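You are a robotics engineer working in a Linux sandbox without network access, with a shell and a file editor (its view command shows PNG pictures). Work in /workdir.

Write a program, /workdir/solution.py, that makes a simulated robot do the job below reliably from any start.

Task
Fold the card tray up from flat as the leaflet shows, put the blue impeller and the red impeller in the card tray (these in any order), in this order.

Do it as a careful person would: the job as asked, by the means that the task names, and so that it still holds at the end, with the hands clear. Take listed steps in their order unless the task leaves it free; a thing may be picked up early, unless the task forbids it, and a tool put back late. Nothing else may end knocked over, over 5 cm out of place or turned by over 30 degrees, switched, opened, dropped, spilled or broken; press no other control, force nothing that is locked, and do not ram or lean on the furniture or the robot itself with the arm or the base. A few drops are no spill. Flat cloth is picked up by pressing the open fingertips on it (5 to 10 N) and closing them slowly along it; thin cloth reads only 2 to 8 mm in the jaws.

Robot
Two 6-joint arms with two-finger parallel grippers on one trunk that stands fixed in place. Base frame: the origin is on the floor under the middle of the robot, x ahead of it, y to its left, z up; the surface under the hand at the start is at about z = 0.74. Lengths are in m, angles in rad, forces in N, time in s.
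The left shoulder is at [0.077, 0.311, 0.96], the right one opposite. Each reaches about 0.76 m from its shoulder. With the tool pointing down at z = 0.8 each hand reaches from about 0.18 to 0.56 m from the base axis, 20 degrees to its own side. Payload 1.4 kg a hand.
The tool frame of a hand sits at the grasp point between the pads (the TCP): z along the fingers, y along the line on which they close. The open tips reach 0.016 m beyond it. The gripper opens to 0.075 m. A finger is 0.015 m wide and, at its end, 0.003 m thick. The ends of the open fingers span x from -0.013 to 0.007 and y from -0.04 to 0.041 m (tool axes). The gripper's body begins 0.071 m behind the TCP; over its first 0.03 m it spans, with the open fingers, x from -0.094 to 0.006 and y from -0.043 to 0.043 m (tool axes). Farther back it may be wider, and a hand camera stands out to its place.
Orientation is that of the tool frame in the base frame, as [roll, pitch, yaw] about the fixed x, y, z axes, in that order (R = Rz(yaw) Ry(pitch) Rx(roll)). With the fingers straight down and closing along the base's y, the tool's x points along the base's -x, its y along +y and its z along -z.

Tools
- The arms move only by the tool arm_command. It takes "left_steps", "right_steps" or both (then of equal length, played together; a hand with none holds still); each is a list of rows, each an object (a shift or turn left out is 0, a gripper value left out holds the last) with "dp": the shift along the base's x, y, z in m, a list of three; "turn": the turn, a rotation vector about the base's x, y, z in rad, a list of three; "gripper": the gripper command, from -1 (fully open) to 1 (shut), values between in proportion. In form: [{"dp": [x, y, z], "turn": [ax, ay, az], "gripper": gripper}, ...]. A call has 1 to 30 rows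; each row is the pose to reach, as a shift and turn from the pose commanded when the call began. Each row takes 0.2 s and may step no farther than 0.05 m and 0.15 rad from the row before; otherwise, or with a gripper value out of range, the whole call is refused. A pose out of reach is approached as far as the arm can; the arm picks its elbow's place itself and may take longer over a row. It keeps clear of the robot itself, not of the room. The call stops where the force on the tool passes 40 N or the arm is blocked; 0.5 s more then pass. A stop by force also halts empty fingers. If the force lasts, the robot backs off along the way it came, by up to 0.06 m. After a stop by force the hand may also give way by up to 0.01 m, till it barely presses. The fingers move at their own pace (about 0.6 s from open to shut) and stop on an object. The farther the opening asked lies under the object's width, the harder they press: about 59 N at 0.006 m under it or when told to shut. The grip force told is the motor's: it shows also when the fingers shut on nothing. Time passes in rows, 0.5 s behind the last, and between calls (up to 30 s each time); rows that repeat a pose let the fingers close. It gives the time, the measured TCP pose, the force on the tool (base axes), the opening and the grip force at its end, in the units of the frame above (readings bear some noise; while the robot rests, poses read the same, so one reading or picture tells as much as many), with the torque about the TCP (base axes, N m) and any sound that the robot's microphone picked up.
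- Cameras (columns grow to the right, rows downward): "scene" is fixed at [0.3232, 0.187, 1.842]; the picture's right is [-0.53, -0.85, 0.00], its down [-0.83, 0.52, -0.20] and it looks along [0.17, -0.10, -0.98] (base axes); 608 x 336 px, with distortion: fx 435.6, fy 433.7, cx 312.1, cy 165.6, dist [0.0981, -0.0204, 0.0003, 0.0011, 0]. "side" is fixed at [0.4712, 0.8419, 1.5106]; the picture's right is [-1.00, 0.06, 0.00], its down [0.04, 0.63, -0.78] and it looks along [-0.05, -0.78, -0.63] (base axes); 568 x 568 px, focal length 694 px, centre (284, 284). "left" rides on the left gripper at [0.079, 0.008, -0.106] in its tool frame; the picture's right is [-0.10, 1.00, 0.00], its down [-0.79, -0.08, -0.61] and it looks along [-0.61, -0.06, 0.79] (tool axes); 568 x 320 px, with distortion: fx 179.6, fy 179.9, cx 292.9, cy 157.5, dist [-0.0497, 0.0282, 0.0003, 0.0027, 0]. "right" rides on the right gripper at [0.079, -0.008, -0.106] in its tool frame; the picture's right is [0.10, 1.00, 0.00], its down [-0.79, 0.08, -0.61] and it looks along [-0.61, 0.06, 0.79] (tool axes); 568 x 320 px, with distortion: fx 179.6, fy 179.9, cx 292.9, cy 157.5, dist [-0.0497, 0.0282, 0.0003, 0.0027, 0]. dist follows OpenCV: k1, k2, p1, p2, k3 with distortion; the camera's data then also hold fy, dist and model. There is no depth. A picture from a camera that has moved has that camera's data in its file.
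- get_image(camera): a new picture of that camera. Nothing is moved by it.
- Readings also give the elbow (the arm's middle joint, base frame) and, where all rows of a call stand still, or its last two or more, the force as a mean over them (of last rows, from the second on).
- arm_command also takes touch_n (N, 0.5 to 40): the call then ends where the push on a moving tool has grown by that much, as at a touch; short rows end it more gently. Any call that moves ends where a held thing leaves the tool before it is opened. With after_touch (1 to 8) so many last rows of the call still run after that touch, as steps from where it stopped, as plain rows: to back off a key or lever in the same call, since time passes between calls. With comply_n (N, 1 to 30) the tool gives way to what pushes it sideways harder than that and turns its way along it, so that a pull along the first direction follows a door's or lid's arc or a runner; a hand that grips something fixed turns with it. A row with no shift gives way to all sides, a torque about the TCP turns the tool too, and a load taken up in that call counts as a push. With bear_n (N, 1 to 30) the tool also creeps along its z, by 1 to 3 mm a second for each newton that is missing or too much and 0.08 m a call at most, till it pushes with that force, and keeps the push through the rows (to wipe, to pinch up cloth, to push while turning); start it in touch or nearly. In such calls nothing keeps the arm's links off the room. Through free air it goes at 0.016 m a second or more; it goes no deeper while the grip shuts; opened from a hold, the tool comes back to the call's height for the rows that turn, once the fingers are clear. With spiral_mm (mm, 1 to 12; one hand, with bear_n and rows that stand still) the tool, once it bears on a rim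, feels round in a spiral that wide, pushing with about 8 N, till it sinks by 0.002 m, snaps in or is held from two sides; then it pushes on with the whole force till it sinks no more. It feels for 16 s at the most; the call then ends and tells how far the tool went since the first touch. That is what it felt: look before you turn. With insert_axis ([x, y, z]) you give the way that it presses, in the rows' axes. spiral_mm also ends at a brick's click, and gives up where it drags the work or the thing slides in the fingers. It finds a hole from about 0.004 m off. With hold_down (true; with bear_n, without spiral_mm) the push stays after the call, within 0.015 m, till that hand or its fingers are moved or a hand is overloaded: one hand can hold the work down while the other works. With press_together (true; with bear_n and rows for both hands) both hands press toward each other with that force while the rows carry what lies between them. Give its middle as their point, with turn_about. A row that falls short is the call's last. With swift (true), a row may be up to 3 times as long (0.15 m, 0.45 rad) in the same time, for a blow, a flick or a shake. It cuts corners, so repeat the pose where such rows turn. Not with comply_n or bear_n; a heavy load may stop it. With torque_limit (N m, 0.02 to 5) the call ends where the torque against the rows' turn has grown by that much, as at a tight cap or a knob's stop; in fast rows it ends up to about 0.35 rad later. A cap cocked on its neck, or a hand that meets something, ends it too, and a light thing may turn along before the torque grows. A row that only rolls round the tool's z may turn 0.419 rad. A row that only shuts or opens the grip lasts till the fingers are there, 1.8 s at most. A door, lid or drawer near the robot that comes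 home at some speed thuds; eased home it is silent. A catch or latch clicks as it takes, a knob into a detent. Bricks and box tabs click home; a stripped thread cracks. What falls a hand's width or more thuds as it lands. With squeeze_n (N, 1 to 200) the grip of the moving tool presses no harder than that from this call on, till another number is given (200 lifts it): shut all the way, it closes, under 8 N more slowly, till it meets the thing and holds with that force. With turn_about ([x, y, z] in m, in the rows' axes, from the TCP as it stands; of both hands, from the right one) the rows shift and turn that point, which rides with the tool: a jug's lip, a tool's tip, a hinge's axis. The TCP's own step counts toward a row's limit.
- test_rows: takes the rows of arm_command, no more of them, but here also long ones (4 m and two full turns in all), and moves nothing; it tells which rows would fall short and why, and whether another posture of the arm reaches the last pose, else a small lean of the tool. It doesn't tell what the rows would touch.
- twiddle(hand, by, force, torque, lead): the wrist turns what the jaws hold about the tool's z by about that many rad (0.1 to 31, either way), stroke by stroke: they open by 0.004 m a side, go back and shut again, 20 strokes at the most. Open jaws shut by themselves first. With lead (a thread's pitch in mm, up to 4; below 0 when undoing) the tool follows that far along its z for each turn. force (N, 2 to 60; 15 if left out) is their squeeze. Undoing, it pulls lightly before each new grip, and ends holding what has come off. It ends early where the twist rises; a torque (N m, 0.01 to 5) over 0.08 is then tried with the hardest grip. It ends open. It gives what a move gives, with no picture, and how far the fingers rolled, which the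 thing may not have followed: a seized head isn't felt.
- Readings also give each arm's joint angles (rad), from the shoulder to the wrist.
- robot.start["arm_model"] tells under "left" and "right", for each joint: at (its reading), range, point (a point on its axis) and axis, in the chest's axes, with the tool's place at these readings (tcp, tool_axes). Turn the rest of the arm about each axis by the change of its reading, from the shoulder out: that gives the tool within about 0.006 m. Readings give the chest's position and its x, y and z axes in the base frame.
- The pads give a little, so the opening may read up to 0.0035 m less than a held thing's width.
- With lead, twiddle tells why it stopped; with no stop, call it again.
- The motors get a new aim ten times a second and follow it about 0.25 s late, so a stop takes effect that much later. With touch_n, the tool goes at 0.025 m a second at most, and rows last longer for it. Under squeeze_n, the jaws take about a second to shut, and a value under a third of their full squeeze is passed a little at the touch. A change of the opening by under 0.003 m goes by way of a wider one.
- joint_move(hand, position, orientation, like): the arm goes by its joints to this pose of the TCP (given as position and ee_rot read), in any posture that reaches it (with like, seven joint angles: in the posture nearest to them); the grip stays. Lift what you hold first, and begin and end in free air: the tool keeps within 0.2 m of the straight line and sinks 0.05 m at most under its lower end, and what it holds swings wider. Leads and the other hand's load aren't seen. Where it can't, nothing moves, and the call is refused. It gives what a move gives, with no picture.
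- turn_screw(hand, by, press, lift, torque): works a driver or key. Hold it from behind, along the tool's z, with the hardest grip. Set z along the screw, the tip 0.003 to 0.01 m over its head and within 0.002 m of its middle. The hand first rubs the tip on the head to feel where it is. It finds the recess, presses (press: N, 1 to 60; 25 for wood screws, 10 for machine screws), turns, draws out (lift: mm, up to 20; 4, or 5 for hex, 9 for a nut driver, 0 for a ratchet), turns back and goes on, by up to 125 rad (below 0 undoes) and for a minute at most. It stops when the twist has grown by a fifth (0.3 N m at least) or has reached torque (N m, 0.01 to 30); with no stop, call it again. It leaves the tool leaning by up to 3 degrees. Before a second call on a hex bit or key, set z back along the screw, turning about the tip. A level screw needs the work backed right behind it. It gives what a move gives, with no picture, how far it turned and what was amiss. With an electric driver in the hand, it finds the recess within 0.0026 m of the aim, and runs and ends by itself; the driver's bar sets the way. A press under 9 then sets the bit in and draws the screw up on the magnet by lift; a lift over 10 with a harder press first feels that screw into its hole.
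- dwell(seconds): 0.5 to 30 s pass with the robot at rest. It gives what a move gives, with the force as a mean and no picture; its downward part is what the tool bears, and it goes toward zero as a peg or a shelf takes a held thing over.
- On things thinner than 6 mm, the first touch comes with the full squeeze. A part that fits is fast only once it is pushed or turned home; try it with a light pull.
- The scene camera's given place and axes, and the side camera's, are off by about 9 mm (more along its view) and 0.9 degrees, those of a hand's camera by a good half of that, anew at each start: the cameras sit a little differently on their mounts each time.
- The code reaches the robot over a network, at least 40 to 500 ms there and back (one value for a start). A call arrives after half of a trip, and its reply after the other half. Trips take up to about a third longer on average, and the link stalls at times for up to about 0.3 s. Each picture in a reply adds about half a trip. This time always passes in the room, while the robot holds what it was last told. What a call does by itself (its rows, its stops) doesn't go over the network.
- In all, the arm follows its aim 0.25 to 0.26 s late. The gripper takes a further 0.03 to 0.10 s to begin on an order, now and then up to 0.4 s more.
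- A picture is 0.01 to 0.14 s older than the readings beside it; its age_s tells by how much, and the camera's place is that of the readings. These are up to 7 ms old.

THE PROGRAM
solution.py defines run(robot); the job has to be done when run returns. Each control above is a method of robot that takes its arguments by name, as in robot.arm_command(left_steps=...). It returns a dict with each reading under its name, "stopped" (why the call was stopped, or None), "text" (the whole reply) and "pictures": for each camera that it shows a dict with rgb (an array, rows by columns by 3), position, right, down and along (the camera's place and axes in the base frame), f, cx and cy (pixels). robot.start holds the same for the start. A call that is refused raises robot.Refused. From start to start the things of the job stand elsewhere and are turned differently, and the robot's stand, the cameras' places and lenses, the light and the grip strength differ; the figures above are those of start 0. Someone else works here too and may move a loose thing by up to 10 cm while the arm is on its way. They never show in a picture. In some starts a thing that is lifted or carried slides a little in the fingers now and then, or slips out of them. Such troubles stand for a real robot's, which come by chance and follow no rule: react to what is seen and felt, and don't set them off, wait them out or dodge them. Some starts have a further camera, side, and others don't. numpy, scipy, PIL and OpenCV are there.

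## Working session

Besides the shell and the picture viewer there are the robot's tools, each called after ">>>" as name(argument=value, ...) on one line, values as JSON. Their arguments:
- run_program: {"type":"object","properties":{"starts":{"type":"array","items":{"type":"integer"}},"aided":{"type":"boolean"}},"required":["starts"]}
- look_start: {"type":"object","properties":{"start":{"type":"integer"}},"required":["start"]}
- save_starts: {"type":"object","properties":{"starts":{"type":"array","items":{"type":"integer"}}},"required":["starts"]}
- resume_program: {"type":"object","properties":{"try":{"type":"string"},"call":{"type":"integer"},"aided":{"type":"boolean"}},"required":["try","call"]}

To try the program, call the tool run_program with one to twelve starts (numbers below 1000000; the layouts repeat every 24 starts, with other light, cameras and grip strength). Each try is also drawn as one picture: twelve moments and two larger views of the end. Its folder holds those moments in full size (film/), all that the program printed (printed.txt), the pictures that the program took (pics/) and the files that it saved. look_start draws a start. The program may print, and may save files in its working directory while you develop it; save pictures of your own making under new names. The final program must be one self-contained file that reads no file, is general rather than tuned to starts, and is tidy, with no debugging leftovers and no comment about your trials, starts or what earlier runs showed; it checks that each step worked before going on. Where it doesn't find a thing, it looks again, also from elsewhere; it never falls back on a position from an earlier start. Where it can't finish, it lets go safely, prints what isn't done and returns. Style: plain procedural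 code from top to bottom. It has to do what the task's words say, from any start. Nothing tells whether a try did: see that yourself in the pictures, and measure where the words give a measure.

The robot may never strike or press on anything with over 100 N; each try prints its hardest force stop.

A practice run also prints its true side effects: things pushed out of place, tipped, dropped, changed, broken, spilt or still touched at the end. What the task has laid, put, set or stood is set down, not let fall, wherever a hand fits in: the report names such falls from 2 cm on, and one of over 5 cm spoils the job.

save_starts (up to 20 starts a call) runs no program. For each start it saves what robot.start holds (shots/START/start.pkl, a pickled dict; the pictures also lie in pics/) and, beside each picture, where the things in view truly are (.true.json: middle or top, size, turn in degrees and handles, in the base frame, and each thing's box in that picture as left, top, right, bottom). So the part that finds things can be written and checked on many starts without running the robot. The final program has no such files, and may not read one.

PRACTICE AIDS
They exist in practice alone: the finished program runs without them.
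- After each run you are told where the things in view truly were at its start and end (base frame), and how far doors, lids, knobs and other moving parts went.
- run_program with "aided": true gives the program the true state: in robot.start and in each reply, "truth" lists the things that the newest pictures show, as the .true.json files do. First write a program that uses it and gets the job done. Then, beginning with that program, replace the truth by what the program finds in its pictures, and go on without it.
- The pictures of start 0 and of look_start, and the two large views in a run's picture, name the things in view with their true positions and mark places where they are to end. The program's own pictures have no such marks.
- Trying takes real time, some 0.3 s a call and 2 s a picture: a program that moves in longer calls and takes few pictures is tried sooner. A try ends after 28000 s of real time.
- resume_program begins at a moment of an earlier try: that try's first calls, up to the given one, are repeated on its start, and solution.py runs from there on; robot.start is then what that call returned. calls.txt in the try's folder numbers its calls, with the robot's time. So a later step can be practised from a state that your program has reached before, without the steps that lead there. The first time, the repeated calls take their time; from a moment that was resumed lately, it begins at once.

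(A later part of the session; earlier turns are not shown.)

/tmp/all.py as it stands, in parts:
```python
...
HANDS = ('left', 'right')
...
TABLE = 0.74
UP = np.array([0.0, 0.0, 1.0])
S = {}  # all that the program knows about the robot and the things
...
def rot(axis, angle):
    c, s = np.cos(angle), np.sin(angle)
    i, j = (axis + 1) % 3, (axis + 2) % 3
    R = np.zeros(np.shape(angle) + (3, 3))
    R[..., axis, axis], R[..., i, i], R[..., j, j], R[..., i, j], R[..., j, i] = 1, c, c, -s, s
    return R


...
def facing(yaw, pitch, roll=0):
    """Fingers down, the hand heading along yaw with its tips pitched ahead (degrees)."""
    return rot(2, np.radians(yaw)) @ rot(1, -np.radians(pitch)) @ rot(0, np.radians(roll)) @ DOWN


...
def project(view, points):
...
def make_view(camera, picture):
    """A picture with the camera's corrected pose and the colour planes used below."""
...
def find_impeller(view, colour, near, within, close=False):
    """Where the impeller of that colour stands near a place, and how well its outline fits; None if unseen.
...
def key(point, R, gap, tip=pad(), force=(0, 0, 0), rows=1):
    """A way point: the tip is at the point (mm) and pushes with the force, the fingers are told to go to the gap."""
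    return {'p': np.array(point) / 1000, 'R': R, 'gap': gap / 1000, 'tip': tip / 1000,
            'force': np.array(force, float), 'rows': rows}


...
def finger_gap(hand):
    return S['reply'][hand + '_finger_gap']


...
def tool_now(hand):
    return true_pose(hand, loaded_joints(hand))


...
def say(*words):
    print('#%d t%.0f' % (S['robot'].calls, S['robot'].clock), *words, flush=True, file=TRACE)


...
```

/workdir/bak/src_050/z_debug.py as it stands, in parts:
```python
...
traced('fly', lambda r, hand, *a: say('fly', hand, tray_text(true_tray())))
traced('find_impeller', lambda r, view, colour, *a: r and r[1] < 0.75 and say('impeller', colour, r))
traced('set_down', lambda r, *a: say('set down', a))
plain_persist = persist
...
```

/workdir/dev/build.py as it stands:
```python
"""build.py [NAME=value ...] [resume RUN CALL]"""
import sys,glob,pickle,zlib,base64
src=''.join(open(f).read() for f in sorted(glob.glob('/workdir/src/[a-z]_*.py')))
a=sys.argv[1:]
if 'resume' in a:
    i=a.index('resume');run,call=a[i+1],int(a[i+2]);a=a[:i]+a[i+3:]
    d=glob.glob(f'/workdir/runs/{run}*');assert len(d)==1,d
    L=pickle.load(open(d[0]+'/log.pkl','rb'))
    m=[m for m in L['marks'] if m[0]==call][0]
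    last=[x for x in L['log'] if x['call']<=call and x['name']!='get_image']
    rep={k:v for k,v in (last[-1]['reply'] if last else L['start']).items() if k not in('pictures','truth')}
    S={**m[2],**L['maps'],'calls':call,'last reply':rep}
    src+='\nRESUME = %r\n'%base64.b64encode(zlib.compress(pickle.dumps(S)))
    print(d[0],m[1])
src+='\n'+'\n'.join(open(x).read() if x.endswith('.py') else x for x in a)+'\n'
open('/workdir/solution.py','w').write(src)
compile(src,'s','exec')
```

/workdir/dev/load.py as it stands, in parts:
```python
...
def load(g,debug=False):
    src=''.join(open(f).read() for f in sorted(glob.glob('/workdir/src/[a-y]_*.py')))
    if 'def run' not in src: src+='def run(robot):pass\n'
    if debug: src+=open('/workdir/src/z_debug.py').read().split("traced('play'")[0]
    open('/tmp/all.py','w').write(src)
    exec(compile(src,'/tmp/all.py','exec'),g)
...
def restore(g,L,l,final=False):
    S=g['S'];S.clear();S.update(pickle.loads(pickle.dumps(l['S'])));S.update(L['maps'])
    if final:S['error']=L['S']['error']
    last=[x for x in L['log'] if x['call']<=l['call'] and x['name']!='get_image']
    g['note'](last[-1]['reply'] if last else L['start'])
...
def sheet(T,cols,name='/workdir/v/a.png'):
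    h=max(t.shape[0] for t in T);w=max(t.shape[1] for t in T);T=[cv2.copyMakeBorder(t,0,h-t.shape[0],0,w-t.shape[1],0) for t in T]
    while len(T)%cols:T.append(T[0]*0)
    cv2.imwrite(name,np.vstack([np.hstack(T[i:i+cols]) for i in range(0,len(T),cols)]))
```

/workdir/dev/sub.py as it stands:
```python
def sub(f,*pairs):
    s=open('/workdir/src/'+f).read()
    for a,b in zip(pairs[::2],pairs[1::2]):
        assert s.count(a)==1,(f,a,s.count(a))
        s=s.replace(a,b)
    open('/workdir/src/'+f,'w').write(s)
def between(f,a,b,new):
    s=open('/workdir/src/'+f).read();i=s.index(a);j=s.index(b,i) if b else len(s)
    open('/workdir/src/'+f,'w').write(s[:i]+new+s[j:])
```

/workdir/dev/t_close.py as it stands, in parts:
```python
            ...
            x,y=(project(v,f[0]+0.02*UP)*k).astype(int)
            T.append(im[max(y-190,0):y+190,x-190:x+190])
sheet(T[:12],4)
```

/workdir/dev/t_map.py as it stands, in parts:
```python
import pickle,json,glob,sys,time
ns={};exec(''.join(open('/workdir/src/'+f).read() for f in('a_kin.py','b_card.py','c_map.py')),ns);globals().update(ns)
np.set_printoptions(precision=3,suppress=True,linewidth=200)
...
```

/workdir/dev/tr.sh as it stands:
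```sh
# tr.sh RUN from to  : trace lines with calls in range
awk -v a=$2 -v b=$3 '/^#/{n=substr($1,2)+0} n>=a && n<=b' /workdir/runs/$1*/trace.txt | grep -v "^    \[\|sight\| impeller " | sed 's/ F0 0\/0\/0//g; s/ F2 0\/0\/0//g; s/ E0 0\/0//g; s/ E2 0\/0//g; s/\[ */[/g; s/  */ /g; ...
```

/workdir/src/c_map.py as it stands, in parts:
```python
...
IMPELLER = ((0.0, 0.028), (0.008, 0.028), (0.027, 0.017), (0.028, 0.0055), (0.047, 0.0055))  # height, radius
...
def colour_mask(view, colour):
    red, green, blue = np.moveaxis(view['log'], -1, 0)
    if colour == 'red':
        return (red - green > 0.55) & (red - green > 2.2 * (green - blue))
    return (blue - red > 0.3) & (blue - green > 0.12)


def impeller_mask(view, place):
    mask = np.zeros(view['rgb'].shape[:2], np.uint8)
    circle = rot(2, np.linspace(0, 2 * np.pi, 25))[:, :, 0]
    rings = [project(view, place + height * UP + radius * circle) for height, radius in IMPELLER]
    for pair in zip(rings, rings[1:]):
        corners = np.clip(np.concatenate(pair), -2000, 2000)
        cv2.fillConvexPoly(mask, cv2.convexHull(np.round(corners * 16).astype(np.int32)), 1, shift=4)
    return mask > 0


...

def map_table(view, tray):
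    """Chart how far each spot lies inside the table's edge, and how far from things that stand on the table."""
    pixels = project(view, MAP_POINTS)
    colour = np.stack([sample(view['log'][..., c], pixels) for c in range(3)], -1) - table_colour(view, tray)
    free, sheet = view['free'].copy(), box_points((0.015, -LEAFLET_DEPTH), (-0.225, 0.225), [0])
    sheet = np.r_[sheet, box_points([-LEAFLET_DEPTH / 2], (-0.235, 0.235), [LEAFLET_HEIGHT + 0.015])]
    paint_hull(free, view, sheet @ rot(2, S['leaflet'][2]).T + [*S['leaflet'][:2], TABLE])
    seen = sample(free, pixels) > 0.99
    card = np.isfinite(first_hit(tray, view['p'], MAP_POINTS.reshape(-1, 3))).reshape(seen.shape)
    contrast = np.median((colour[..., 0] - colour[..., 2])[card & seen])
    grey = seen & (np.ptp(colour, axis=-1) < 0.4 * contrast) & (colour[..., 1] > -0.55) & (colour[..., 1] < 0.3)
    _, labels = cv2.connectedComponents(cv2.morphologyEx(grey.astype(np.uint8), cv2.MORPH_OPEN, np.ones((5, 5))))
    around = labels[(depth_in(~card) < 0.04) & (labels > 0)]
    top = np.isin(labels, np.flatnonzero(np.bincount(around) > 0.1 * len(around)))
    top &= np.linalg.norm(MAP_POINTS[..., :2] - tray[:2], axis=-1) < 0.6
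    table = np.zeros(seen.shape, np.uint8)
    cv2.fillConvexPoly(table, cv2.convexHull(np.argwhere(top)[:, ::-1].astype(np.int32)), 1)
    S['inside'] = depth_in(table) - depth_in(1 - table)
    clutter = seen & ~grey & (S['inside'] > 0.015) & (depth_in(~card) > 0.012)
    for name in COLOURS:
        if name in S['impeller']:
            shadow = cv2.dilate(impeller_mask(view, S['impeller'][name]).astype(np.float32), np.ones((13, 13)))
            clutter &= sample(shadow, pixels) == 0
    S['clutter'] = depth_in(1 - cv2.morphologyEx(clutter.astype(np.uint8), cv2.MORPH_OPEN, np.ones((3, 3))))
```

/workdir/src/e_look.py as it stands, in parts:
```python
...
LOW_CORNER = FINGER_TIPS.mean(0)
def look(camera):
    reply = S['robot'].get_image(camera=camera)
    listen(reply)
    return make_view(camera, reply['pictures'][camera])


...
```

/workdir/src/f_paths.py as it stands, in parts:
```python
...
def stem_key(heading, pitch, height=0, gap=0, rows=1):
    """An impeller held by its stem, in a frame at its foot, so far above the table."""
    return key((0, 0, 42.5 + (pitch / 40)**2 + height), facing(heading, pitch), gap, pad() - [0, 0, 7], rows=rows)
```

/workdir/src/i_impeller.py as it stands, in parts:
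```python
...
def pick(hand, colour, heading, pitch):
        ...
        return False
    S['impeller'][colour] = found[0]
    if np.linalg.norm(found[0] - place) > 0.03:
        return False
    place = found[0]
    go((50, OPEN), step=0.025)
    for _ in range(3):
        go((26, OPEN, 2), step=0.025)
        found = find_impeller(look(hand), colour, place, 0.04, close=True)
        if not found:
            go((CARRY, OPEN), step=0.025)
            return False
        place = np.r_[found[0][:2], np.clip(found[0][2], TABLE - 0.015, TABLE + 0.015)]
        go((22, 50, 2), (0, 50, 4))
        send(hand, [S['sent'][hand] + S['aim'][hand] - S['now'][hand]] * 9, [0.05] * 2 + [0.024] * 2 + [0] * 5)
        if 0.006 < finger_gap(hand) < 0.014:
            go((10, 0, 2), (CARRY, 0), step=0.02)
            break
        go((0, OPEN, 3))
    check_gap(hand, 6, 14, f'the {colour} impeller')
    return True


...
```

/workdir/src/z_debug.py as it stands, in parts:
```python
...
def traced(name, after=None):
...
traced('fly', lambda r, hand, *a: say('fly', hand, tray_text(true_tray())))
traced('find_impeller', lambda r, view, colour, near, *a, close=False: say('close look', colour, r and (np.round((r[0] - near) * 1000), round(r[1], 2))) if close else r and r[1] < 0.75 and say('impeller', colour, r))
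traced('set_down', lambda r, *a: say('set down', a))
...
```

```bash
cd /workdir/dev; sed -i 's/if np.linalg.norm(tp-v\[.p.\])>0.215/if np.linalg.norm(tp-v["p"])>0.225/; s/k=4;im/k=3;im/; s/T.append(im\[max(y-190,0):y+190,x-190:x+190\])/T.append(im[max(y-190,0):y+190,max(x-190,0):x+190]) if f[1]<0.9 else 0/' t_close.py; for s in 14 18 20; do python3 t_close.py 055_start$s | head -8; cp ../v/a.png ../v/c$s.png; done; bash tr.sh 055_start18 337 400 200 | sed 's/ @.*//' | grep -v "fly\|LOOK" | head -50
```

```text
055_start14 317 right blue [ 0.435 -0.48 ] [17. 14. -2.] 0.93 he 3 dist 149
055_start14 320 right blue [ 0.435 -0.48 ] [14. 12.  3.] 0.96 he 3 dist 217
055_start14 325 right blue [ 0.435 -0.48 ] [18. 15. -3.] 0.95 he 3 dist 195
055_start14 341 left red [0.744 0.315] [-28.  29.  12.] 0.59 he 0 dist 130
055_start14 346 left red [0.744 0.315] [-34.  34.  17.] 0.56 he 0 dist 142
055_start14 351 left red [0.744 0.315] [-38.  36.  22.] 0.51 he 0 dist 144
055_start14 363 left red [0.744 0.315] [-28.  30.  13.] 0.58 he 0 dist 129
055_start14 368 left red [0.744 0.315] [-34.  34.  20.] 0.53 he 0 dist 140
055_start18 326 right blue [ 0.463 -0.419] [-5. -0. -2.] 0.93 he -1 dist 172
055_start18 342 left red [0.602 0.221] [  6. -19.  -2.] 0.93 he 0 dist 197
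055_start18 347 left red [0.617 0.215] [  9. -21.  -3.] 0.93 he 0 dist 205
055_start18 352 left red [0.642 0.204] [ 13. -23.  -4.] 0.92 he 0 dist 216
055_start18 361 left red [0.642 0.204] [ 11. -22.  -5.] 0.91 he 0 dist 193
055_start18 366 left red [0.674 0.203] [ 16. -22.  -6.] 0.91 he 0 dist 213
055_start18 375 left red [0.674 0.203] [ 10. -24.  -7.] 0.92 he 0 dist 186
055_start18 386 left red [0.52  0.217] [  4. -13.   1.] 0.95 he 0 dist 198
055_start20 342 right blue [ 0.47  -0.383] [-4.  0. -0.] 0.95 he 0 dist 194
055_start20 358 right blue [ 0.438 -0.287] [-6.  1.  0.] 0.94 he 0 dist 196
055_start20 375 left red [0.654 0.272] [-7.  0. -8.] 0.93 he 0 dist 191
055_start20 380 left red [0.674 0.264] [-4. -1. -7.] 0.9 he 0 dist 193
055_start20 397 left red [0.66  0.265] [-6.  5. -7.] 0.93 he 0 dist 183
055_start20 402 left red [0.68  0.281] [-2.  5. -7.] 0.9 he 0 dist 195
055_start20 407 left red [0.677 0.281] [-3.  4. -1.] 0.93 he 0 dist 174
#337 t650 ==== -> True
#337 t650 ==== STEP red
#340 t657 l go to [205 -262 93] err [2 5 1] F [0 -1 0] gap 75.0/0
#341 t658 l go to [205 -262 69] err [-1 1 1] F [0 0 0] gap 75.0/0
#342 t658 close look red (array([4., -2., -2.]), np.float64(0.93))
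#343 t661 l go to [203 -266 41] err [0 0 -1] F [0 0 1] gap 50.1/0
#344 t664 settled [-0. 1. -3.] gap 0.0
#345 t665 l go to [203 -266 41] err [0 1 -4] F [0 0 1] gap 74.5/0
#346 t666 l go to [203 -266 67] err [0 3 -7] F [0 0 1] gap 74.5/0
#347 t666 close look red (array([18., -8., -1.]), np.float64(0.93))
#348 t669 l go to [192 -283 40] err [0 2 -2] F [0 1 2] gap 50.4/0
#349 t672 settled [-1. 0. -2.] gap 0.0
#350 t674 l go to [192 -283 40] err [-1 1 -3] F [0 1 3] gap 74.7/0
#351 t675 l go to [192 -283 66] err [0 1 0] F [0 0 0] gap 74.7/0
#352 t675 close look red (array([29., -13., -1.]), np.float64(0.92))
#352 t675 TROUBLE the left hand cannot reach there ['put_in', 'pick', 'go', 'outer', 'play', 'true_joints']
#356 t682 ==== STEP red
#359 t689 l go to [182 -302 93] err [0 2 0] F [0 0 0] gap 74.7/0
#360 t691 l go to [182 -302 69] err [-1 1 0] F [0 0 0] gap 74.7/0
#361 t691 close look red (array([6., -4., -5.]), np.float64(0.91))
#362 t693 l go to [177 -308 39] err [-1 1 1] F [0 1 1] gap 49.7/0
#363 t696 settled [-1. -1. -3.] gap 0.0
#364 t698 l go to [177 -308 39] err [-1 2 -6] F [0 1 2] gap 75.0/0
#365 t699 l go to [177 -308 65] err [0 4 -11] F [0 0 1] gap 75.0/0
#366 t699 close look red (array([37., -1., -1.]), np.float64(0.91))
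#366 t699 TROUBLE the left hand cannot reach there ['put_in', 'pick', 'go', 'outer', 'play', 'true_joints']
#370 t707 ==== STEP red
#373 t714 l go to [177 -331 94] err [-1 -1 6] F [0 -1 -2] gap 75.0/0
#374 t716 l go to [177 -331 70] err [-2 0 0] F [-1 -2 -2] gap 75.0/0
#375 t716 close look red (array([9., -7., -7.]), np.float64(0.92))
#376 t719 l go to [169 -338 37] err [-2 1 1] F [0 -1 -1] gap 50.1/0
#377 t722 settled [3. -1. 0.] gap 10.7
#378 t724 l go to [169 -338 121] err [1 6 -13] F [0 -1 1] gap 10.7/52
#379 t726 l set_down to [210 -198 128] err [1 3 -7] F [0 0 1] gap 10.7/52
#380 t728 l set_down to [210 -198 42] err [1 5 -6] F [0 0 1] gap 10.7/52
#381 t731 l set_down to [210 -198 128] err [1 0 2] F [0 0 -1] gap 31.6/0
#381 t731 set down ('left', 'red', np.float64(-10.277317919091324), 45, array([0.54, 0.2 ]), 0)
#381 t731 ==== -> False
#381 t731 ==== STEP red
#384 t735 l go to [218 -182 93] err [-2 3 -1] F [0 0 1] gap 75.0/0
#385 t736 l go to [218 -182 69] err [-3 2 -1] F [0 0 1] gap 75.0/0
#386 t736 close look red (array([1., -2., 1.]), np.float64(0.95))
#387 t739 l go to [215 -183 43] err [-1 1 -2] F [0 0 1] gap 50.1/0
#388 t742 settled [-1. -0. -3.] gap 10.4
#389 t744 l go to [215 -183 127] err [1 3 -3] F [0 0 0] gap 10.4/52
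#392 t748 l set_down to [36 0 127] err [0 3 -2] F [0 0 2] gap 10.4/52
#393 t750 l set_down to [36 0 44] err [2 5 2] F [0 0 -1] gap 10.4/52
#394 t753 l set_down to [36 0 127] err [-2 2 0] F [0 0 0] gap 32.4/0
#394 t753 set down ('left', 'red', np.float64(-26.876552388634924), 15, array([0.367, 0. ]), 3)
#397 t758 ==== -> TrueTraceback (most recent call last):
  File "/workdir/dev/t_close.py", line 21, in <module>
    sheet(T[:12],4)
    ~~~~~^^^^^^^^^^
  File "/workdir/dev/load.py", line 24, in sheet
    h=max(t.shape[0] for t in T);w=max(t.shape[1] for t in T);T=[cv2.copyMakeBorder(t,0,h-t.shape[0],0,w-t.shape[1],0) for t in T]
ValueError: max() iterable argument is empty
```

View /workdir/v/c14.png

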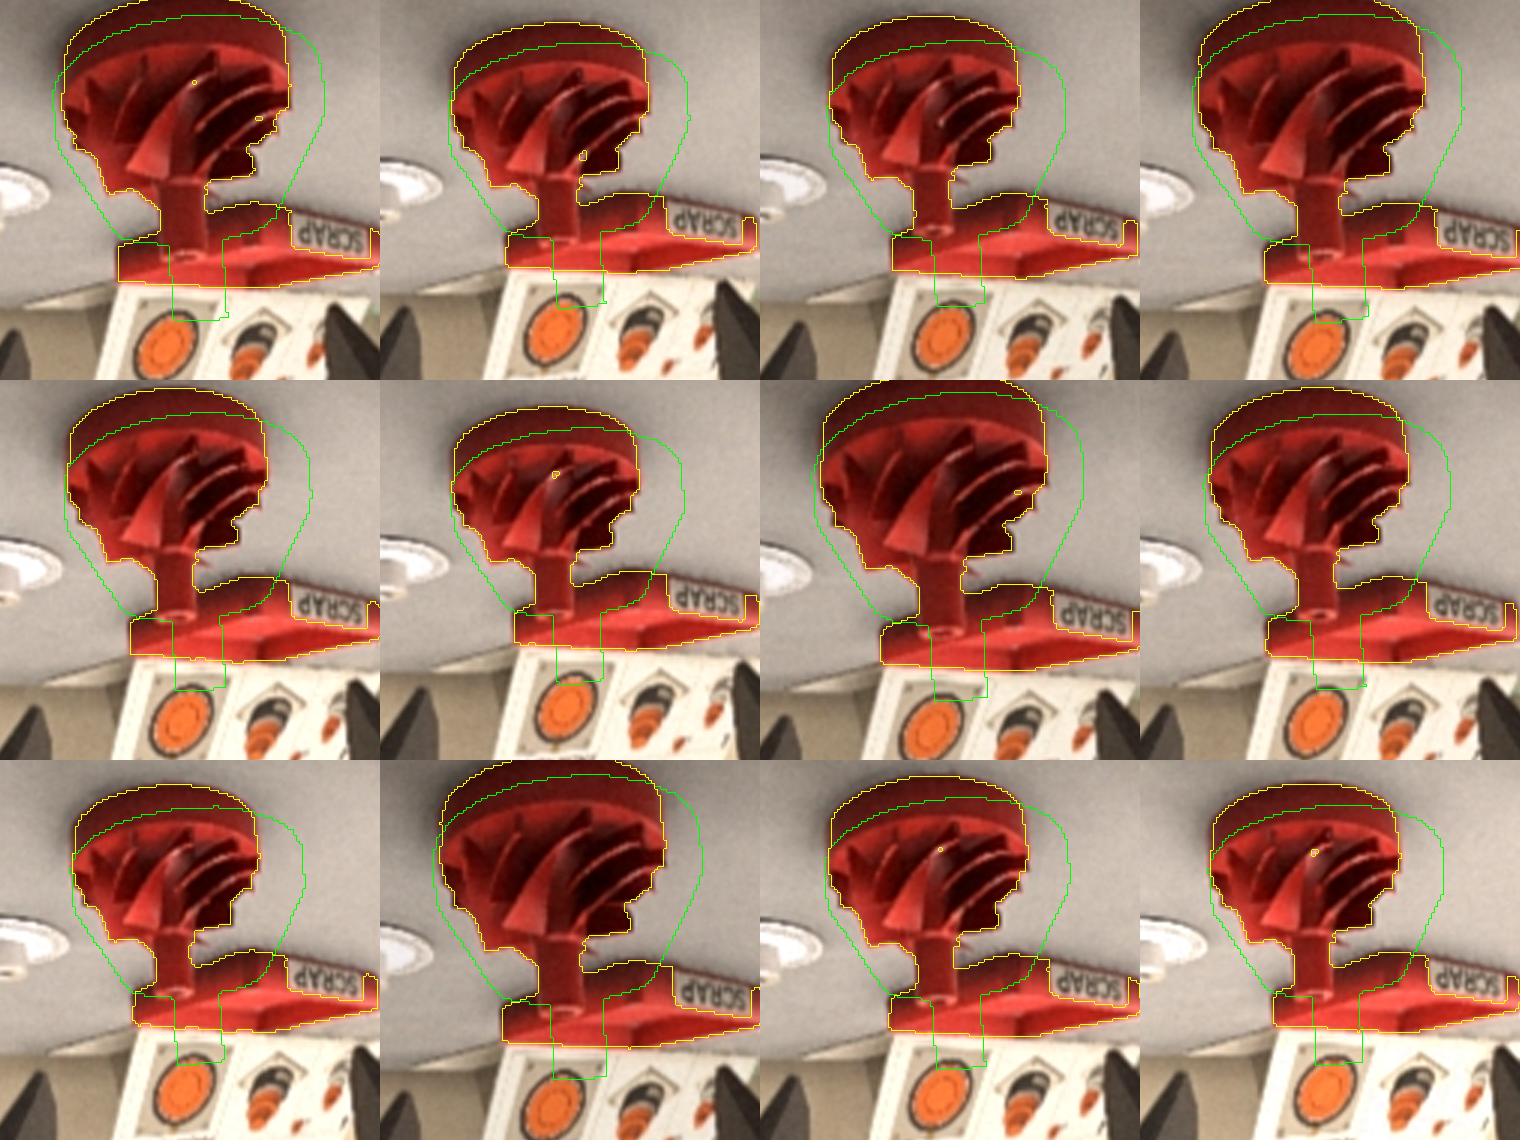

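```bash
cd /workdir; cat > dev/x8.py <<'E'
plain_send = send
def send(hand, joints, gaps, **options):
    import inspect
    if inspect.stack()[1].function != 'pick':
        return plain_send(hand, joints, gaps, **options)
    for gap in (0.05, 0.036, 0.028, 0.02, 0.014, 0):
        plain_send(hand, joints[:3], [gap] * 3)
        v = look(hand)
        f = find_impeller(v, 'red', tool_now(hand)[0] - 0.04 * UP, 0.06, close=True)
        p, R = tool_now(hand)
        say(gap, finger_gap(hand), f, f and np.round((f[0] + 0.04 * UP - p) @ R * 1000), [t['centre'] for t in S['robot'].truth if t['name'] == 'red impeller'][:1])
    raise SystemExit
E
python3 dev/build.py dev/x8.py resume 055_start18 337
```

```text
/workdir/runs/055_start18 red
```

>>> resume_program(try="055_start18", call=337, aided=true)

```text
start 18: the program ran to its end; ended at 674 s after 18 calls; force stops 1, the hardest at 40 N; side effects: sample red is still touched; picture: runs/056_start18/film.png
truly, at the start (base frame, m): card tray middle [0.465, -0.081, 0.741], turned -101.0 degrees; blue impeller middle [0.463, -0.419, 0.763], turned 83.0 degrees; card tray inside top [0.469, -0.082, 0.743], turned -101.0 degrees; red impeller middle [0.602, 0.221, 0.763], turned -93.0 degrees; card tray right inner wall middle [0.427, -0.269, 0.741], turned to 0.0 degrees (shut 90.0, open 0.0); card tray right wall top middle [0.434, -0.237, 0.741], turned to 0.0 degrees (shut 90.0, open 0.0); card tray right front ear middle [0.354, -0.183, 0.741], turned to 0.0 degrees (shut 90.0, open 0.0); card tray left inner wall middle [0.503, 0.107, 0.741], turned to 0.0 degrees (shut 90.0, open 0.0); card tray right outer wall middle [0.44, -0.206, 0.741], turned to 0.0 degrees (shut 90.0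, open 0.0); card tray left front ear middle [0.402, 0.057, 0.741], turned to 0.0 degrees (shut 90.0, open 0.0)
truly, at the end (base frame, m): card tray middle [0.377, -0.033, 0.741], turned -82.0 degrees; blue impeller middle [0.383, -0.071, 0.766], turned 84.0 degrees; card tray inside top [0.381, -0.032, 0.743], turned -82.0 degrees; red impeller middle [0.616, 0.214, 0.763], turned -90.0 degrees; card tray left back ear middle [0.399, 0.066, 0.771], turned to 89.5 degrees (shut 90.0, open 0.0); new disc middle [0.849, 0.269, 0.748], turned -127.0 degrees; card tray left outer wall middle [0.363, 0.065, 0.771], turned to 89.6 degrees (shut 90.0, open 0.0); card tray left wall top middle [0.363, 0.061, 0.8], turned to 79.5 degrees (shut 90.0, open 0.0); card tray left inner wall middle [0.364, 0.058, 0.772], turned to 99.7 degrees (shut 90.0, open 0.0); card tray back wall middle [0.44, -0.024, 0.771], turned to 85.8 degrees (shut 90.0, open 0.0); card tray front wall middle [0.314, -0.042, 0.771], turned to 86.6 degrees (shut 90.0, open 0.0); card tray right inner wall middle [0.39, -0.123, 0.772], turned to 98.3 degrees (shut 90.0, open 0.0); card tray right wall top middle [0.39, -0.127, 0.8], turned to 80.9 degrees (shut 90.0, open 0.0); card tray right outer wall middle [0.391, -0.131, 0.771], turned to 89.5 degrees (shut 90.0, open 0.0); scrap tray middle [0.972, 0.385, 0.752], turned -135.0 degrees; card tray right front ear middle [0.355, -0.132, 0.771], turned to 89.5 degrees (shut 90.0, open 0.0)
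truly, parts that move: card tray right inner wall turns from 90 (shut) to 0 (open) degrees: 0 at the start, -0.1 to 120.6 on the way, 98.3 at the end; card tray right wall top turns from 90 (shut) to 0 (open) degrees: 0 at the start, -0.1 to 97.3 on the way, 80.9 at the end; card tray right front ear turns from 90 (shut) to 0 (open) degrees: 0 at the start, -0.1 to 157.8 on the way, 89.5 at the end; card tray left inner wall turns from 90 (shut) to 0 (open) degrees: 0 at the start, 0 to 120.3 on the way, 99.7 at the end; card tray right outer wall turns from 90 (shut) to 0 (open) degrees: 0 at the start, -2 to 90.5 on the way, 89.5 at the end; card tray left front ear turns from 90 (shut) to 0 (open) degrees: 0 at the start, -0.1 to 158.7 on the way, 89.5 at the end; card tray front wall turns from 90 (shut) to 0 (open) degrees: 0 at the start, 0 to 129.3 on the way, 86.6 at the end; card tray left outer wall turns from 90 (shut) to 0 (open) degrees: 0 at the start, 0 to 90.4 on the way, 89.6 at the end
t 673 13 {('up', 1): 3, ('up', 3): 3, 'red': 2}
```

```bash
cd /workdir; bash dev/tr.sh 056 337 500 230 | sed 's/ @.*//' | grep -v "fly\|LOOK\|close look.*None"; python3 - <<'E'
import pickle,cv2,numpy as np,glob
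L=pickle.load(open(glob.glob('/workdir/runs/056*')[0]+'/log.pkl','rb'))
T=[cv2.resize(l['reply']['pictures']['left']['rgb'][70:200,220:380,::-1],None,fx=3.2,fy=3.2,interpolation=cv2.INTER_CUBIC) for l in L['log'] if l['kw'].get('camera')=='left'][-6:]
cv2.imwrite('/workdir/v/a.png',np.vstack([np.hstack(T[:3]),np.hstack(T[3:])]))
E
```

```text
#337 t651 ==== STEP red
#340 t657 l go to [206 -263 93] err [2 5 2] F [0 -1 0] gap 75.0/0
#341 t658 l go to [206 -263 69] err [-2 1 -1] F [0 1 1] gap 75.0/0
#342 t658 close look red (array([4., -3., -2.]), np.float64(0.94))
#343 t661 l go to [202 -266 41] err [-1 0 0] F [0 0 0] gap 50.1/0
#345 t662 close look red (array([8., -3., -7.]), np.float64(0.93))
#345 t662 0.05 0.0501 (array([0.611, 0.201, 0.736]), np.float64(0.9295726495726496)) [-5. 1. 10.] [[0.602, 0.221, 0.763]]
#347 t664 close look red (array([16., -8., -10.]), np.float64(0.93))
#347 t664 0.036 0.036 (array([0.619, 0.196, 0.734]), np.float64(0.9301143583227446)) [-13. -1. 17.] [[0.608, 0.217, 0.763]]
#349 t667 close look red (array([18., -9., -10.]), np.float64(0.93))
#349 t667 0.028 0.0279 (array([0.622, 0.195, 0.735]), np.float64(0.9294990723562152)) [-14. -1. 18.] [[0.612, 0.216, 0.763]]
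#351 t669 close look red (array([19., -8., -9.]), np.float64(0.93))
#351 t669 0.02 0.02 (array([0.624, 0.196, 0.737]), np.float64(0.9280767181672882)) [-15. -0. 17.] [[0.614, 0.216, 0.763]]
#353 t671 close look red (array([17., -8., -6.]), np.float64(0.91))
#353 t671 0.014 0.014 (array([0.622, 0.196, 0.74 ]), np.float64(0.9144448696771172)) [-15. -0. 14.] [[0.616, 0.215, 0.763]]
#355 t673 close look red (array([19., -10., -7.]), np.float64(0.94))
#355 t673 0 0.0 (array([0.624, 0.195, 0.739]), np.float64(0.9377643504531722)) [-16. -1. 16.] [[0.616, 0.214, 0.763]]
#355 t673 end; wall 38 s, cpu 2 s 02:08:47
```

View /workdir/v/a.png

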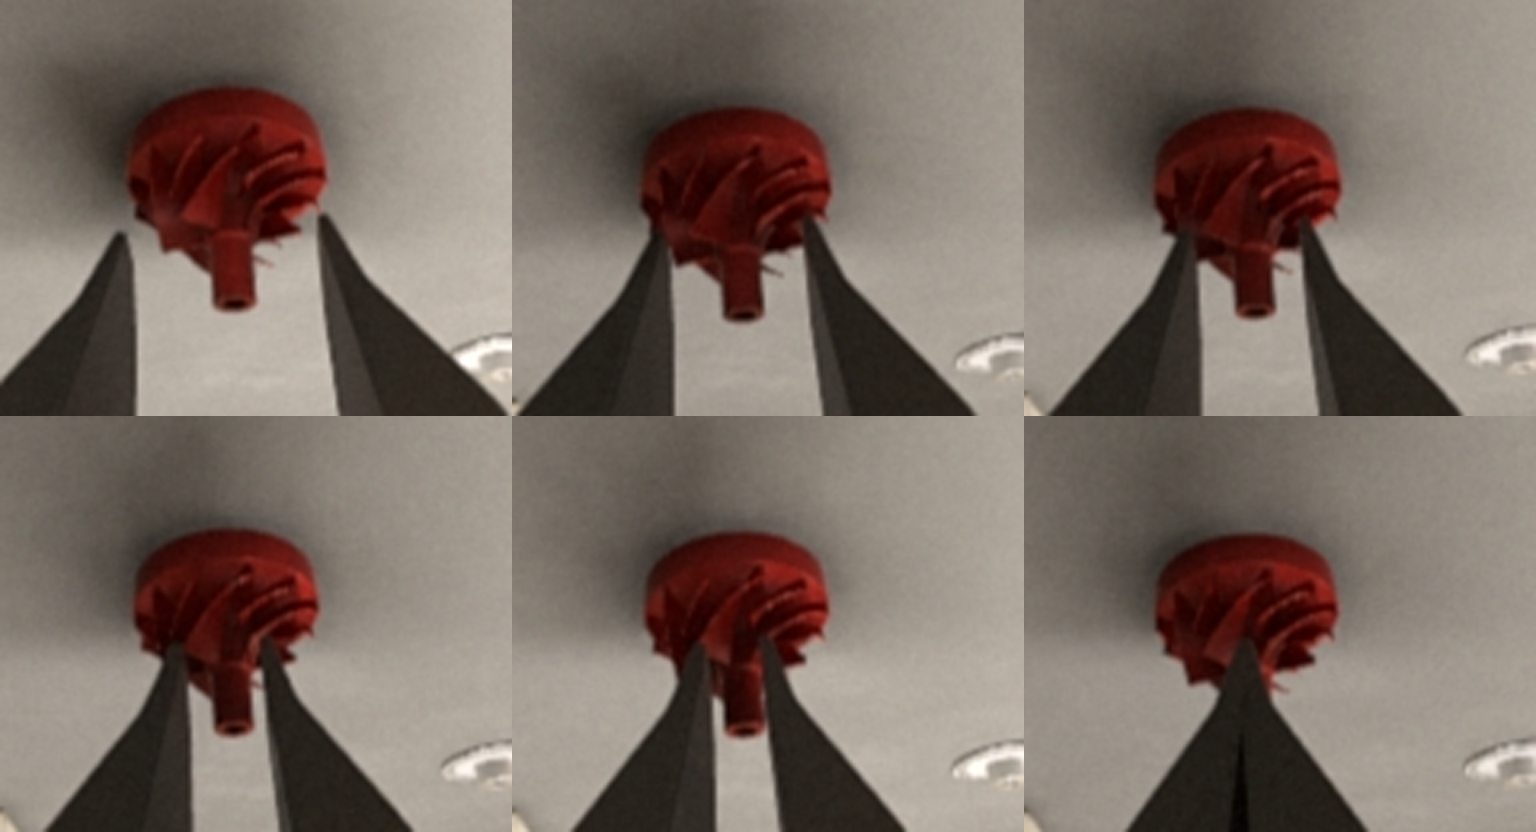

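```bash
cd /workdir/dev; python3 - <<'E'
from sub import *
between('f_paths.py',"    return key((0, 0, 42.5",None,'''    behind = rot(2, np.radians(heading))[:, 0] * (pitch - 45) / 4
    return key(behind + (37 + height) * UP, facing(heading, pitch), gap, LOW_CORNER * 1000, rows=rows)


''')
sub('i_impeller.py',"[S['sent'][hand] + S['aim'][hand] - S['now'][hand]] * 9","[2 * S['aim'][hand] - S['now'][hand]] * 9")
between('c_map.py','def impeller_mask','def map_table','''def impeller_mask(view, place, shape=IMPELLER):
    mask = np.zeros(view['rgb'].shape[:2], np.uint8)
    circle = rot(2, np.linspace(0, 2 * np.pi, 25))[:, :, 0]
    rings = [project(view, place + height * UP + radius * circle) for height, radius in shape]
    for pair in zip(rings, rings[1:]):
        corners = np.clip(np.concatenate(pair), -2000, 2000)
        cv2.fillConvexPoly(mask, cv2.convexHull(np.round(corners * 16).astype(np.int32)), 1, shift=4)
    return mask > 0


def overlay(view, place, model, blob, axes):
    """The place, shifted along these two axes, at which the model's picture has its middle on the blob's."""
    slope = (project(view, place + 0.001 * axes) - project(view, place)).T / 0.001
    return place + np.linalg.lstsq(slope, (np.argwhere(blob).mean(0) - np.argwhere(model).mean(0))[::-1], rcond=None)[0] @ axes


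def find_impeller(view, colour, near, within):
    """Where the impeller of that colour stands on the table near a place, and how well its outline fits; None if unseen."""
    count, labels, stats, middles = cv2.connectedComponentsWithStats(colour_mask(view, colour).astype(np.uint8))
    free, best = view['free'] > 0.5, None
    for label in range(1, count):
        ray = view['R'] @ np.r_[(middles[label] - view['c']) / view['f'], 1]
        place = view['p'] + ray * (TABLE + 0.015 - view['p'][2]) / min(ray[2], -0.05) - 0.015 * UP
        if stats[label, cv2.CC_STAT_AREA] < 30 or np.linalg.norm(place[:2] - near[:2]) > within + 0.05:
            continue
        blob, match = (labels == label) & free, 0
        for _ in range(5):
            whole = impeller_mask(view, place)
            model = whole & free
            if min(model.sum(), blob.sum()) < 20:
                break
            match = (model & blob).sum() / (model | blob).sum() * min(1, 1.6 * model.sum() / whole.sum())
            place = overlay(view, place, model, blob, np.eye(3)[:2])
        if match > 0.4 and np.linalg.norm(place[:2] - near[:2]) < within and (best is None or match > best[1]):
            best = (place, match)
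    return best


def gauge_impeller(view, colour, place):
    """Seen from close by, the size of an impeller's disc tells its distance too. Gives its place and the fit, or None."""
    coloured, free = colour_mask(view, colour), view['free'] > 0.5
    for margin in np.r_[np.linspace(0.03, 0.007, 6), [0.007] * 8]:
        window = free & impeller_mask(view, place, ((-margin, 0.028 + margin), (0.008 + margin, 0.028 + margin)))
        model, blob = impeller_mask(view, place) & window, coloured & window
        if min(model.sum(), blob.sum()) < 200:
            return None
        farther = (np.sqrt(model.sum()) - 1.15) / np.sqrt(blob.sum())  # the model is drawn a pixel too wide
        place = overlay(view, place, model, blob, view['R'].T[:2])
        place = place + (place + 0.015 * UP - view['p']) * np.clip(farther - 1, -0.04, 0.04)
    return place, (model & blob).sum() / (model | blob).sum()


''')
sub('i_impeller.py',"found = find_impeller(look(hand), colour, place, 0.04, close=True)\n        if not found:","found = gauge_impeller(look(hand), colour, place)\n        if not found or np.linalg.norm(found[0] - place) > 0.04:")
sub('z_debug.py',"""lambda r, view, colour, near, *a, close=False: say('close look', colour, r and (np.round((r[0] - near) * 1000), round(r[1], 2))) if close else r and r[1] < 0.75 and say('impeller', colour, r))""","""lambda r, view, colour, *a: r and r[1] < 0.75 and say('impeller', colour, r))
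traced('gauge_impeller', lambda r, view, colour, near: say('close look', colour, r and (np.round((r[0] - near) * 1000), round(float(r[1]), 2))))""")
E
cat > t_close.py <<'E'
from load import *
load(globals(),True)
T=[]
for d in sorted(sum([glob.glob(f'/workdir/runs/{p}*') for p in sys.argv[1:]],[])):
    L=pickle.load(open(d+'/log.pkl','rb'));log=L['log'];out=[]
    for i,l in enumerate(log[:-1]):
        if l['name']!='get_image' or l['kw']['camera'] not in HANDS or log[i+1]['name']=='get_image' or 'calibrated' not in l['S']['done']: continue
        restore(globals(),L,l);c=l['kw']['camera'];v=make_view(c,l['reply']['pictures'][c])
        p,R=tool_now(c);tip=p+R@LOW_CORNER
        for col in S['impeller']:
            near=S['impeller'][col]
            if np.linalg.norm((near-tip)[:2])>0.02 or tip[2]>TABLE+0.075: continue
            f=gauge_impeller(v,col,near)
            if not f: out.append('None'); continue
            out.append('%d%s %s %.2f'%(l['call'],col[0],np.round((f[0]-near)*1000).astype(int).tolist(),f[1]))
            k=3;im=cv2.resize(v['rgb'][...,::-1],None,fx=k,fy=k,interpolation=cv2.INTER_CUBIC)
            cs,_=cv2.findContours(cv2.resize(impeller_mask(v,f[0]).astype(np.uint8),None,fx=k,fy=k,interpolation=cv2.INTER_NEAREST),cv2.RETR_LIST,cv2.CHAIN_APPROX_NONE);cv2.drawContours(im,cs,-1,(0,255,0),1)
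            x,y=(project(v,f[0]+0.02*UP)*k).astype(int)
            if len(out)<4: T.append(im[max(y-150,0):y+150,max(x-150,0):x+150])
    print(d[-7:],*out[:5],sep=' | ')
sheet(T[:15],5)
E
python3 t_close.py 053 055_start14 055_start16 055_start18 055_start20 055_start10 055_start13; grep -h "close look" ../runs/055_start1[036]/trace.txt | cut -c1-70
```

```text
_start1 | 373b [11, 12, -8] 0.95 | 384b [2, 4, -3] 0.95 | 400r [-1, 1, 2] 0.94
start10 | 317b [4, 2, -6] 0.94 | 333r [0, 1, 1] 0.95
start13 | 329b [1, 0, 2] 0.95 | 345r [3, -2, -5] 0.94
start14 | 317b [-46, -25, -1] 0.94 | 325b [4, 3, -3] 0.95 | 341r [1, 1, -2] 0.96 | 346r [1, 3, 0] 0.96 | 363r [2, 0, -2] 0.96
start16 | 326b [3, 4, -1] 0.95 | 337b [3, 0, -4] 0.95 | 353r [-1, 1, 2] 0.95
start18 | 326b [0, 2, -2] 0.94 | 342r [4, -2, -1] 0.94 | 347r [21, -10, -2] 0.93 | 352r [50, -23, -3] 0.93 | 361r [6, -4, -4] 0.92
start20 | 342b [0, 1, 0] 0.95 | 358b [-1, 1, 1] 0.94 | 375r [8, -4, -7] 0.93 | 380r [31, -12, -6] 0.92 | 397r [2, 2, -6] 0.94
#317 t560 close look blue (array([ 4.,  3., -7.]), np.float64(0.94))
#333 t586 close look red (array([0., 1., 1.]), np.float64(0.94))
#329 t652 close look blue (array([ 1., -0.,  1.]), np.float64(0.94))
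#345 t684 close look red (array([ 3., -2., -6.]), np.float64(0.94))
#326 t543 close look blue (array([ 9.,  7., -4.]), np.float64(0.92))
#337 t561 close look blue (array([ 3.,  0., -4.]), np.float64(0.94))
#353 t585 close look red (array([-1.,  0.,  1.]), np.float64(0.94))
```

View /workdir/v/a.png

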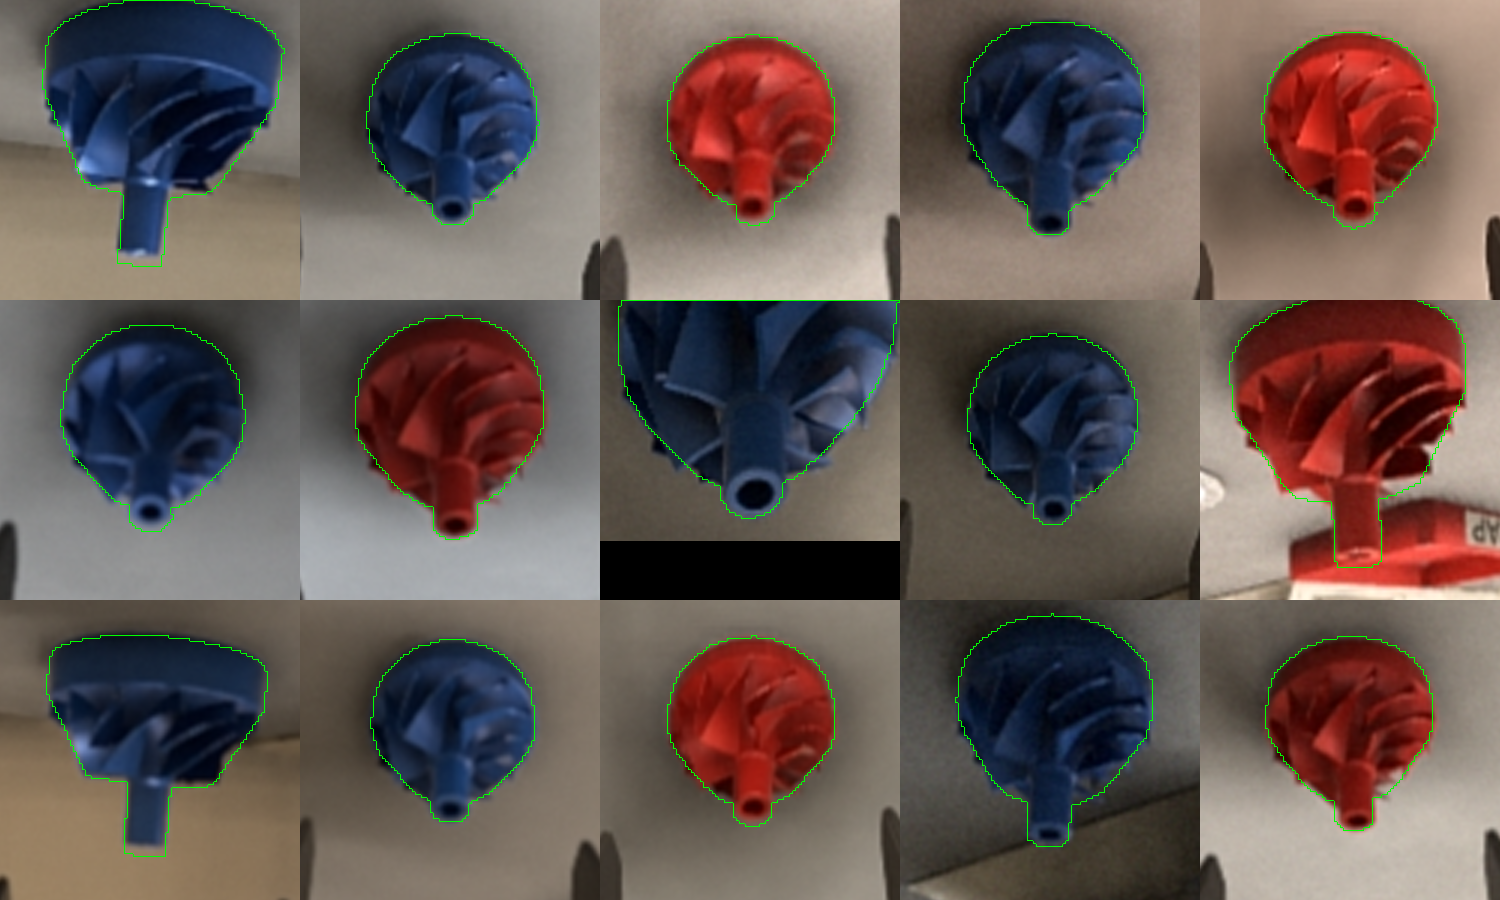

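```bash
cd /workdir; bash dev/tr.sh 055_start15 55 106 150 | grep -v fly
```

```text
#55 t106 survey [0.638 0.108 3.159] {'blue': array([0.606, -0.235, 0.74 ]), 'red': array([0.322, 0.304, 0.74 ])} [-0.01 0.007 0.002 -0. 0.003 0.002] [
#55 t106 ==== -> True
#55 t106 ==== STEP ('up', 1)
#58 t112 LOOK q1.00 [0 0 0] {} | true @443,-92,87.4 W 0/0
#59 t114 r [0 125 17] err [-1 2 -1] F [0 0 1] gap 74.6/0 @443,-92,87.4 W 0/0
#60 t116 r [0 80 2] err [0 2 2] F [0 0 -18] gap 74.1/0 @443,-92,87.4 W 0/0
#61 t117 r [0 83 2] err [-1 3 2] F [0 -1 -18] gap 60.6/4 @439,-92,87.4 W 0/0
#62 t119 r [0 62 3] err [-5 0 1] F [1 -3 -16] gap 56.2/5 @439,-92,87.4 W 38/0
#63 t121 r [0 62 40] err [-1 0 1] F [0 0 0] gap 74.9/0 @439,-92,87.4 W 14/0
#64 t123 r [0 80 110] err [-1 1 1] F [0 0 0] gap 74.9/0 @439,-92,87.4 W 14/0
#66 t123 LOOK q1.00 [1 0 -1] {} | true @439,-92,87.4 W 14/0
#66 t123 ==== -> False
#66 t123 ==== STEP ('up', 1)
#67 t124 r [0 127 31] err [-1 1 1] F [0 0 0] gap 74.9/0 @439,-92,87.4 W 14/0
#68 t127 r [0 82 2] err [-1 3 3] F [1 -1 -20] gap 74.6/0 @439,-92,87.4 W 14/0
#69 t128 r [0 85 2] err [-1 2 3] F [1 -1 -20] gap 61.9/5 @434,-92,87.4 W 13/0
#70 t131 r [0 63 3] err [-5 1 1] F [1 -3 -16] gap 52.8/10 @435,-92,87.4 W 61/0
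#71 t133 r [0 63 40] err [0 -1 1] F [0 0 0] gap 74.6/0 @435,-92,87.4 W 28/0
#72 t134 r [0 80 110] err [0 0 0] F [0 0 0] gap 74.6/0 @435,-92,87.4 W 28/0
#74 t134 LOOK q0.99 [1 0 0] {} | true @435,-92,87.4 W 28/0
#74 t134 ==== -> True
#74 t134 ==== STEP fetch
#74 t134 best_pose Stance(hand='left', side=1, face=1, pitch=15, t=0) [410. -80. 97.] 17
#74 t134 best_pose Stance(hand='right', side=1, face=-1, pitch=27, t=0) [433. -92. 88.] 20
#74 t134 best_pose Stance(hand='right', side=1, face=-1, pitch=27, t=0) [410. -100. 69.] 17
#75 t138 r [0 136 57] err [1 -1 4] F [2 -2 -5] gap 44.7/0 @435,-92,87.4 W 28/0
#76 t140 r [0 111 29] err [-1 1 -2] F [0 0 1] gap 44.7/0 @436,-92,87.4 W 28/0
 ** ['stopped in row 6 (right hand): the held thing left the tool; the commanded pose is now the measured one']
#78 t144 r [0 87 53] err [0 6 -4] F [-1 0 -3] gap 8.6/14 @451,-95,86.2 W 40/1
#79 t147 r [0 87 53] err [1 -7 9] F [2 -2 -11] gap 2.1/59 @451,-94,86.5 W 60/1
#80 t148 r [0 62 1] err [2 -17 10] F [1 1 -2] gap 2.1/58 @456,-91,87.1 W 75/1
#81 t149 r [0 62 1] err [4 -15 11] F [0 1 -1] gap 2.1/58 @456,-91,87.1 W 66/1
#82 t151 r slide to [11 81 1] err [0 -18 10] F [1 2 -1] gap 2.1/58 @437,-103,69.4 W 64/1
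#83 t152 r [0 62 1] err [-5 4 -7] F [-1 1 3] gap 49.9/0 @444,-106,70.1 W 35/1
#84 t154 r [0 80 110] err [-6 6 -7] F [-1 -1 3] gap 74.9/0 @444,-106,70.1 W 35/1
#86 t154 LOOK q1.00 [0 -1 -1] {} | true @444,-106,70.1 W 35/1
#86 t154 ==== -> True
#86 t154 ==== STEP ('up', 3)
#90 t158 LOOK q1.00 [0 -1 0] {} | true @444,-106,70.1 W 35/1
#91 t160 r [0 -125 16] err [-1 1 -3] F [0 0 1] gap 74.9/0 @444,-106,70.1 W 35/1
#92 t162 r [0 -80 2] err [-1 0 0] F [0 0 -15] gap 74.6/0 @444,-106,70.1 W 35/1
#93 t164 r [0 -83 2] err [-1 -3 0] F [0 0 -17] gap 58.2/13 @447,-107,70.1 W 35/1
 ** ['stopped in row 11 (right hand): the arm was blocked; the commanded pose is now the measured one']
#95 t169 r [0 -64 40] err [-4 9 -9] F [0 -1 1] gap 74.9/0 @443,-105,70.0 W 35/19
#96 t170 r [0 -80 110] err [-3 9 -11] F [-1 -1 3] gap 74.9/0 @443,-105,70.0 W 35/19
#98 t170 LOOK q1.00 [0 0 0] {} | true @443,-105,70.0 W 35/19
#98 t170 ==== -> False
#98 t170 ==== STEP ('up', 3)
#99 t172 r [0 -125 37] err [-4 9 -15] F [0 -1 2] gap 74.9/0 @443,-105,70.0 W 35/19
#100 t174 r [0 -80 2] err [-3 7 1] F [1 -1 -19] gap 74.4/0 @443,-105,70.0 W 35/19
#101 t176 r [0 -83 2] err [-3 2 0] F [1 0 -18] gap 57.7/0 @443,-105,70.0 W 35/19
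 ** ['stopped in row 11 (right hand): the arm was blocked; the commanded pose is now the measured one']
#103 t181 r [0 -60 40] err [-4 9 -10] F [0 -1 1] gap 74.9/0 @441,-106,70.4 W 35/32
#104 t182 r [0 -80 110] err [-3 9 -9] F [0 -1 1] gap 74.9/0 @441,-106,70.4 W 35/32
#106 t182 LOOK q0.99 [0 0 0] {} | true @441,-106,70.4 W 35/32
#106 t182 ==== -> True
#106 t182 ==== STEP ('wall', 3)
#106 t182 TROUBLE no hand reaches the wall ['crease_wall']
```

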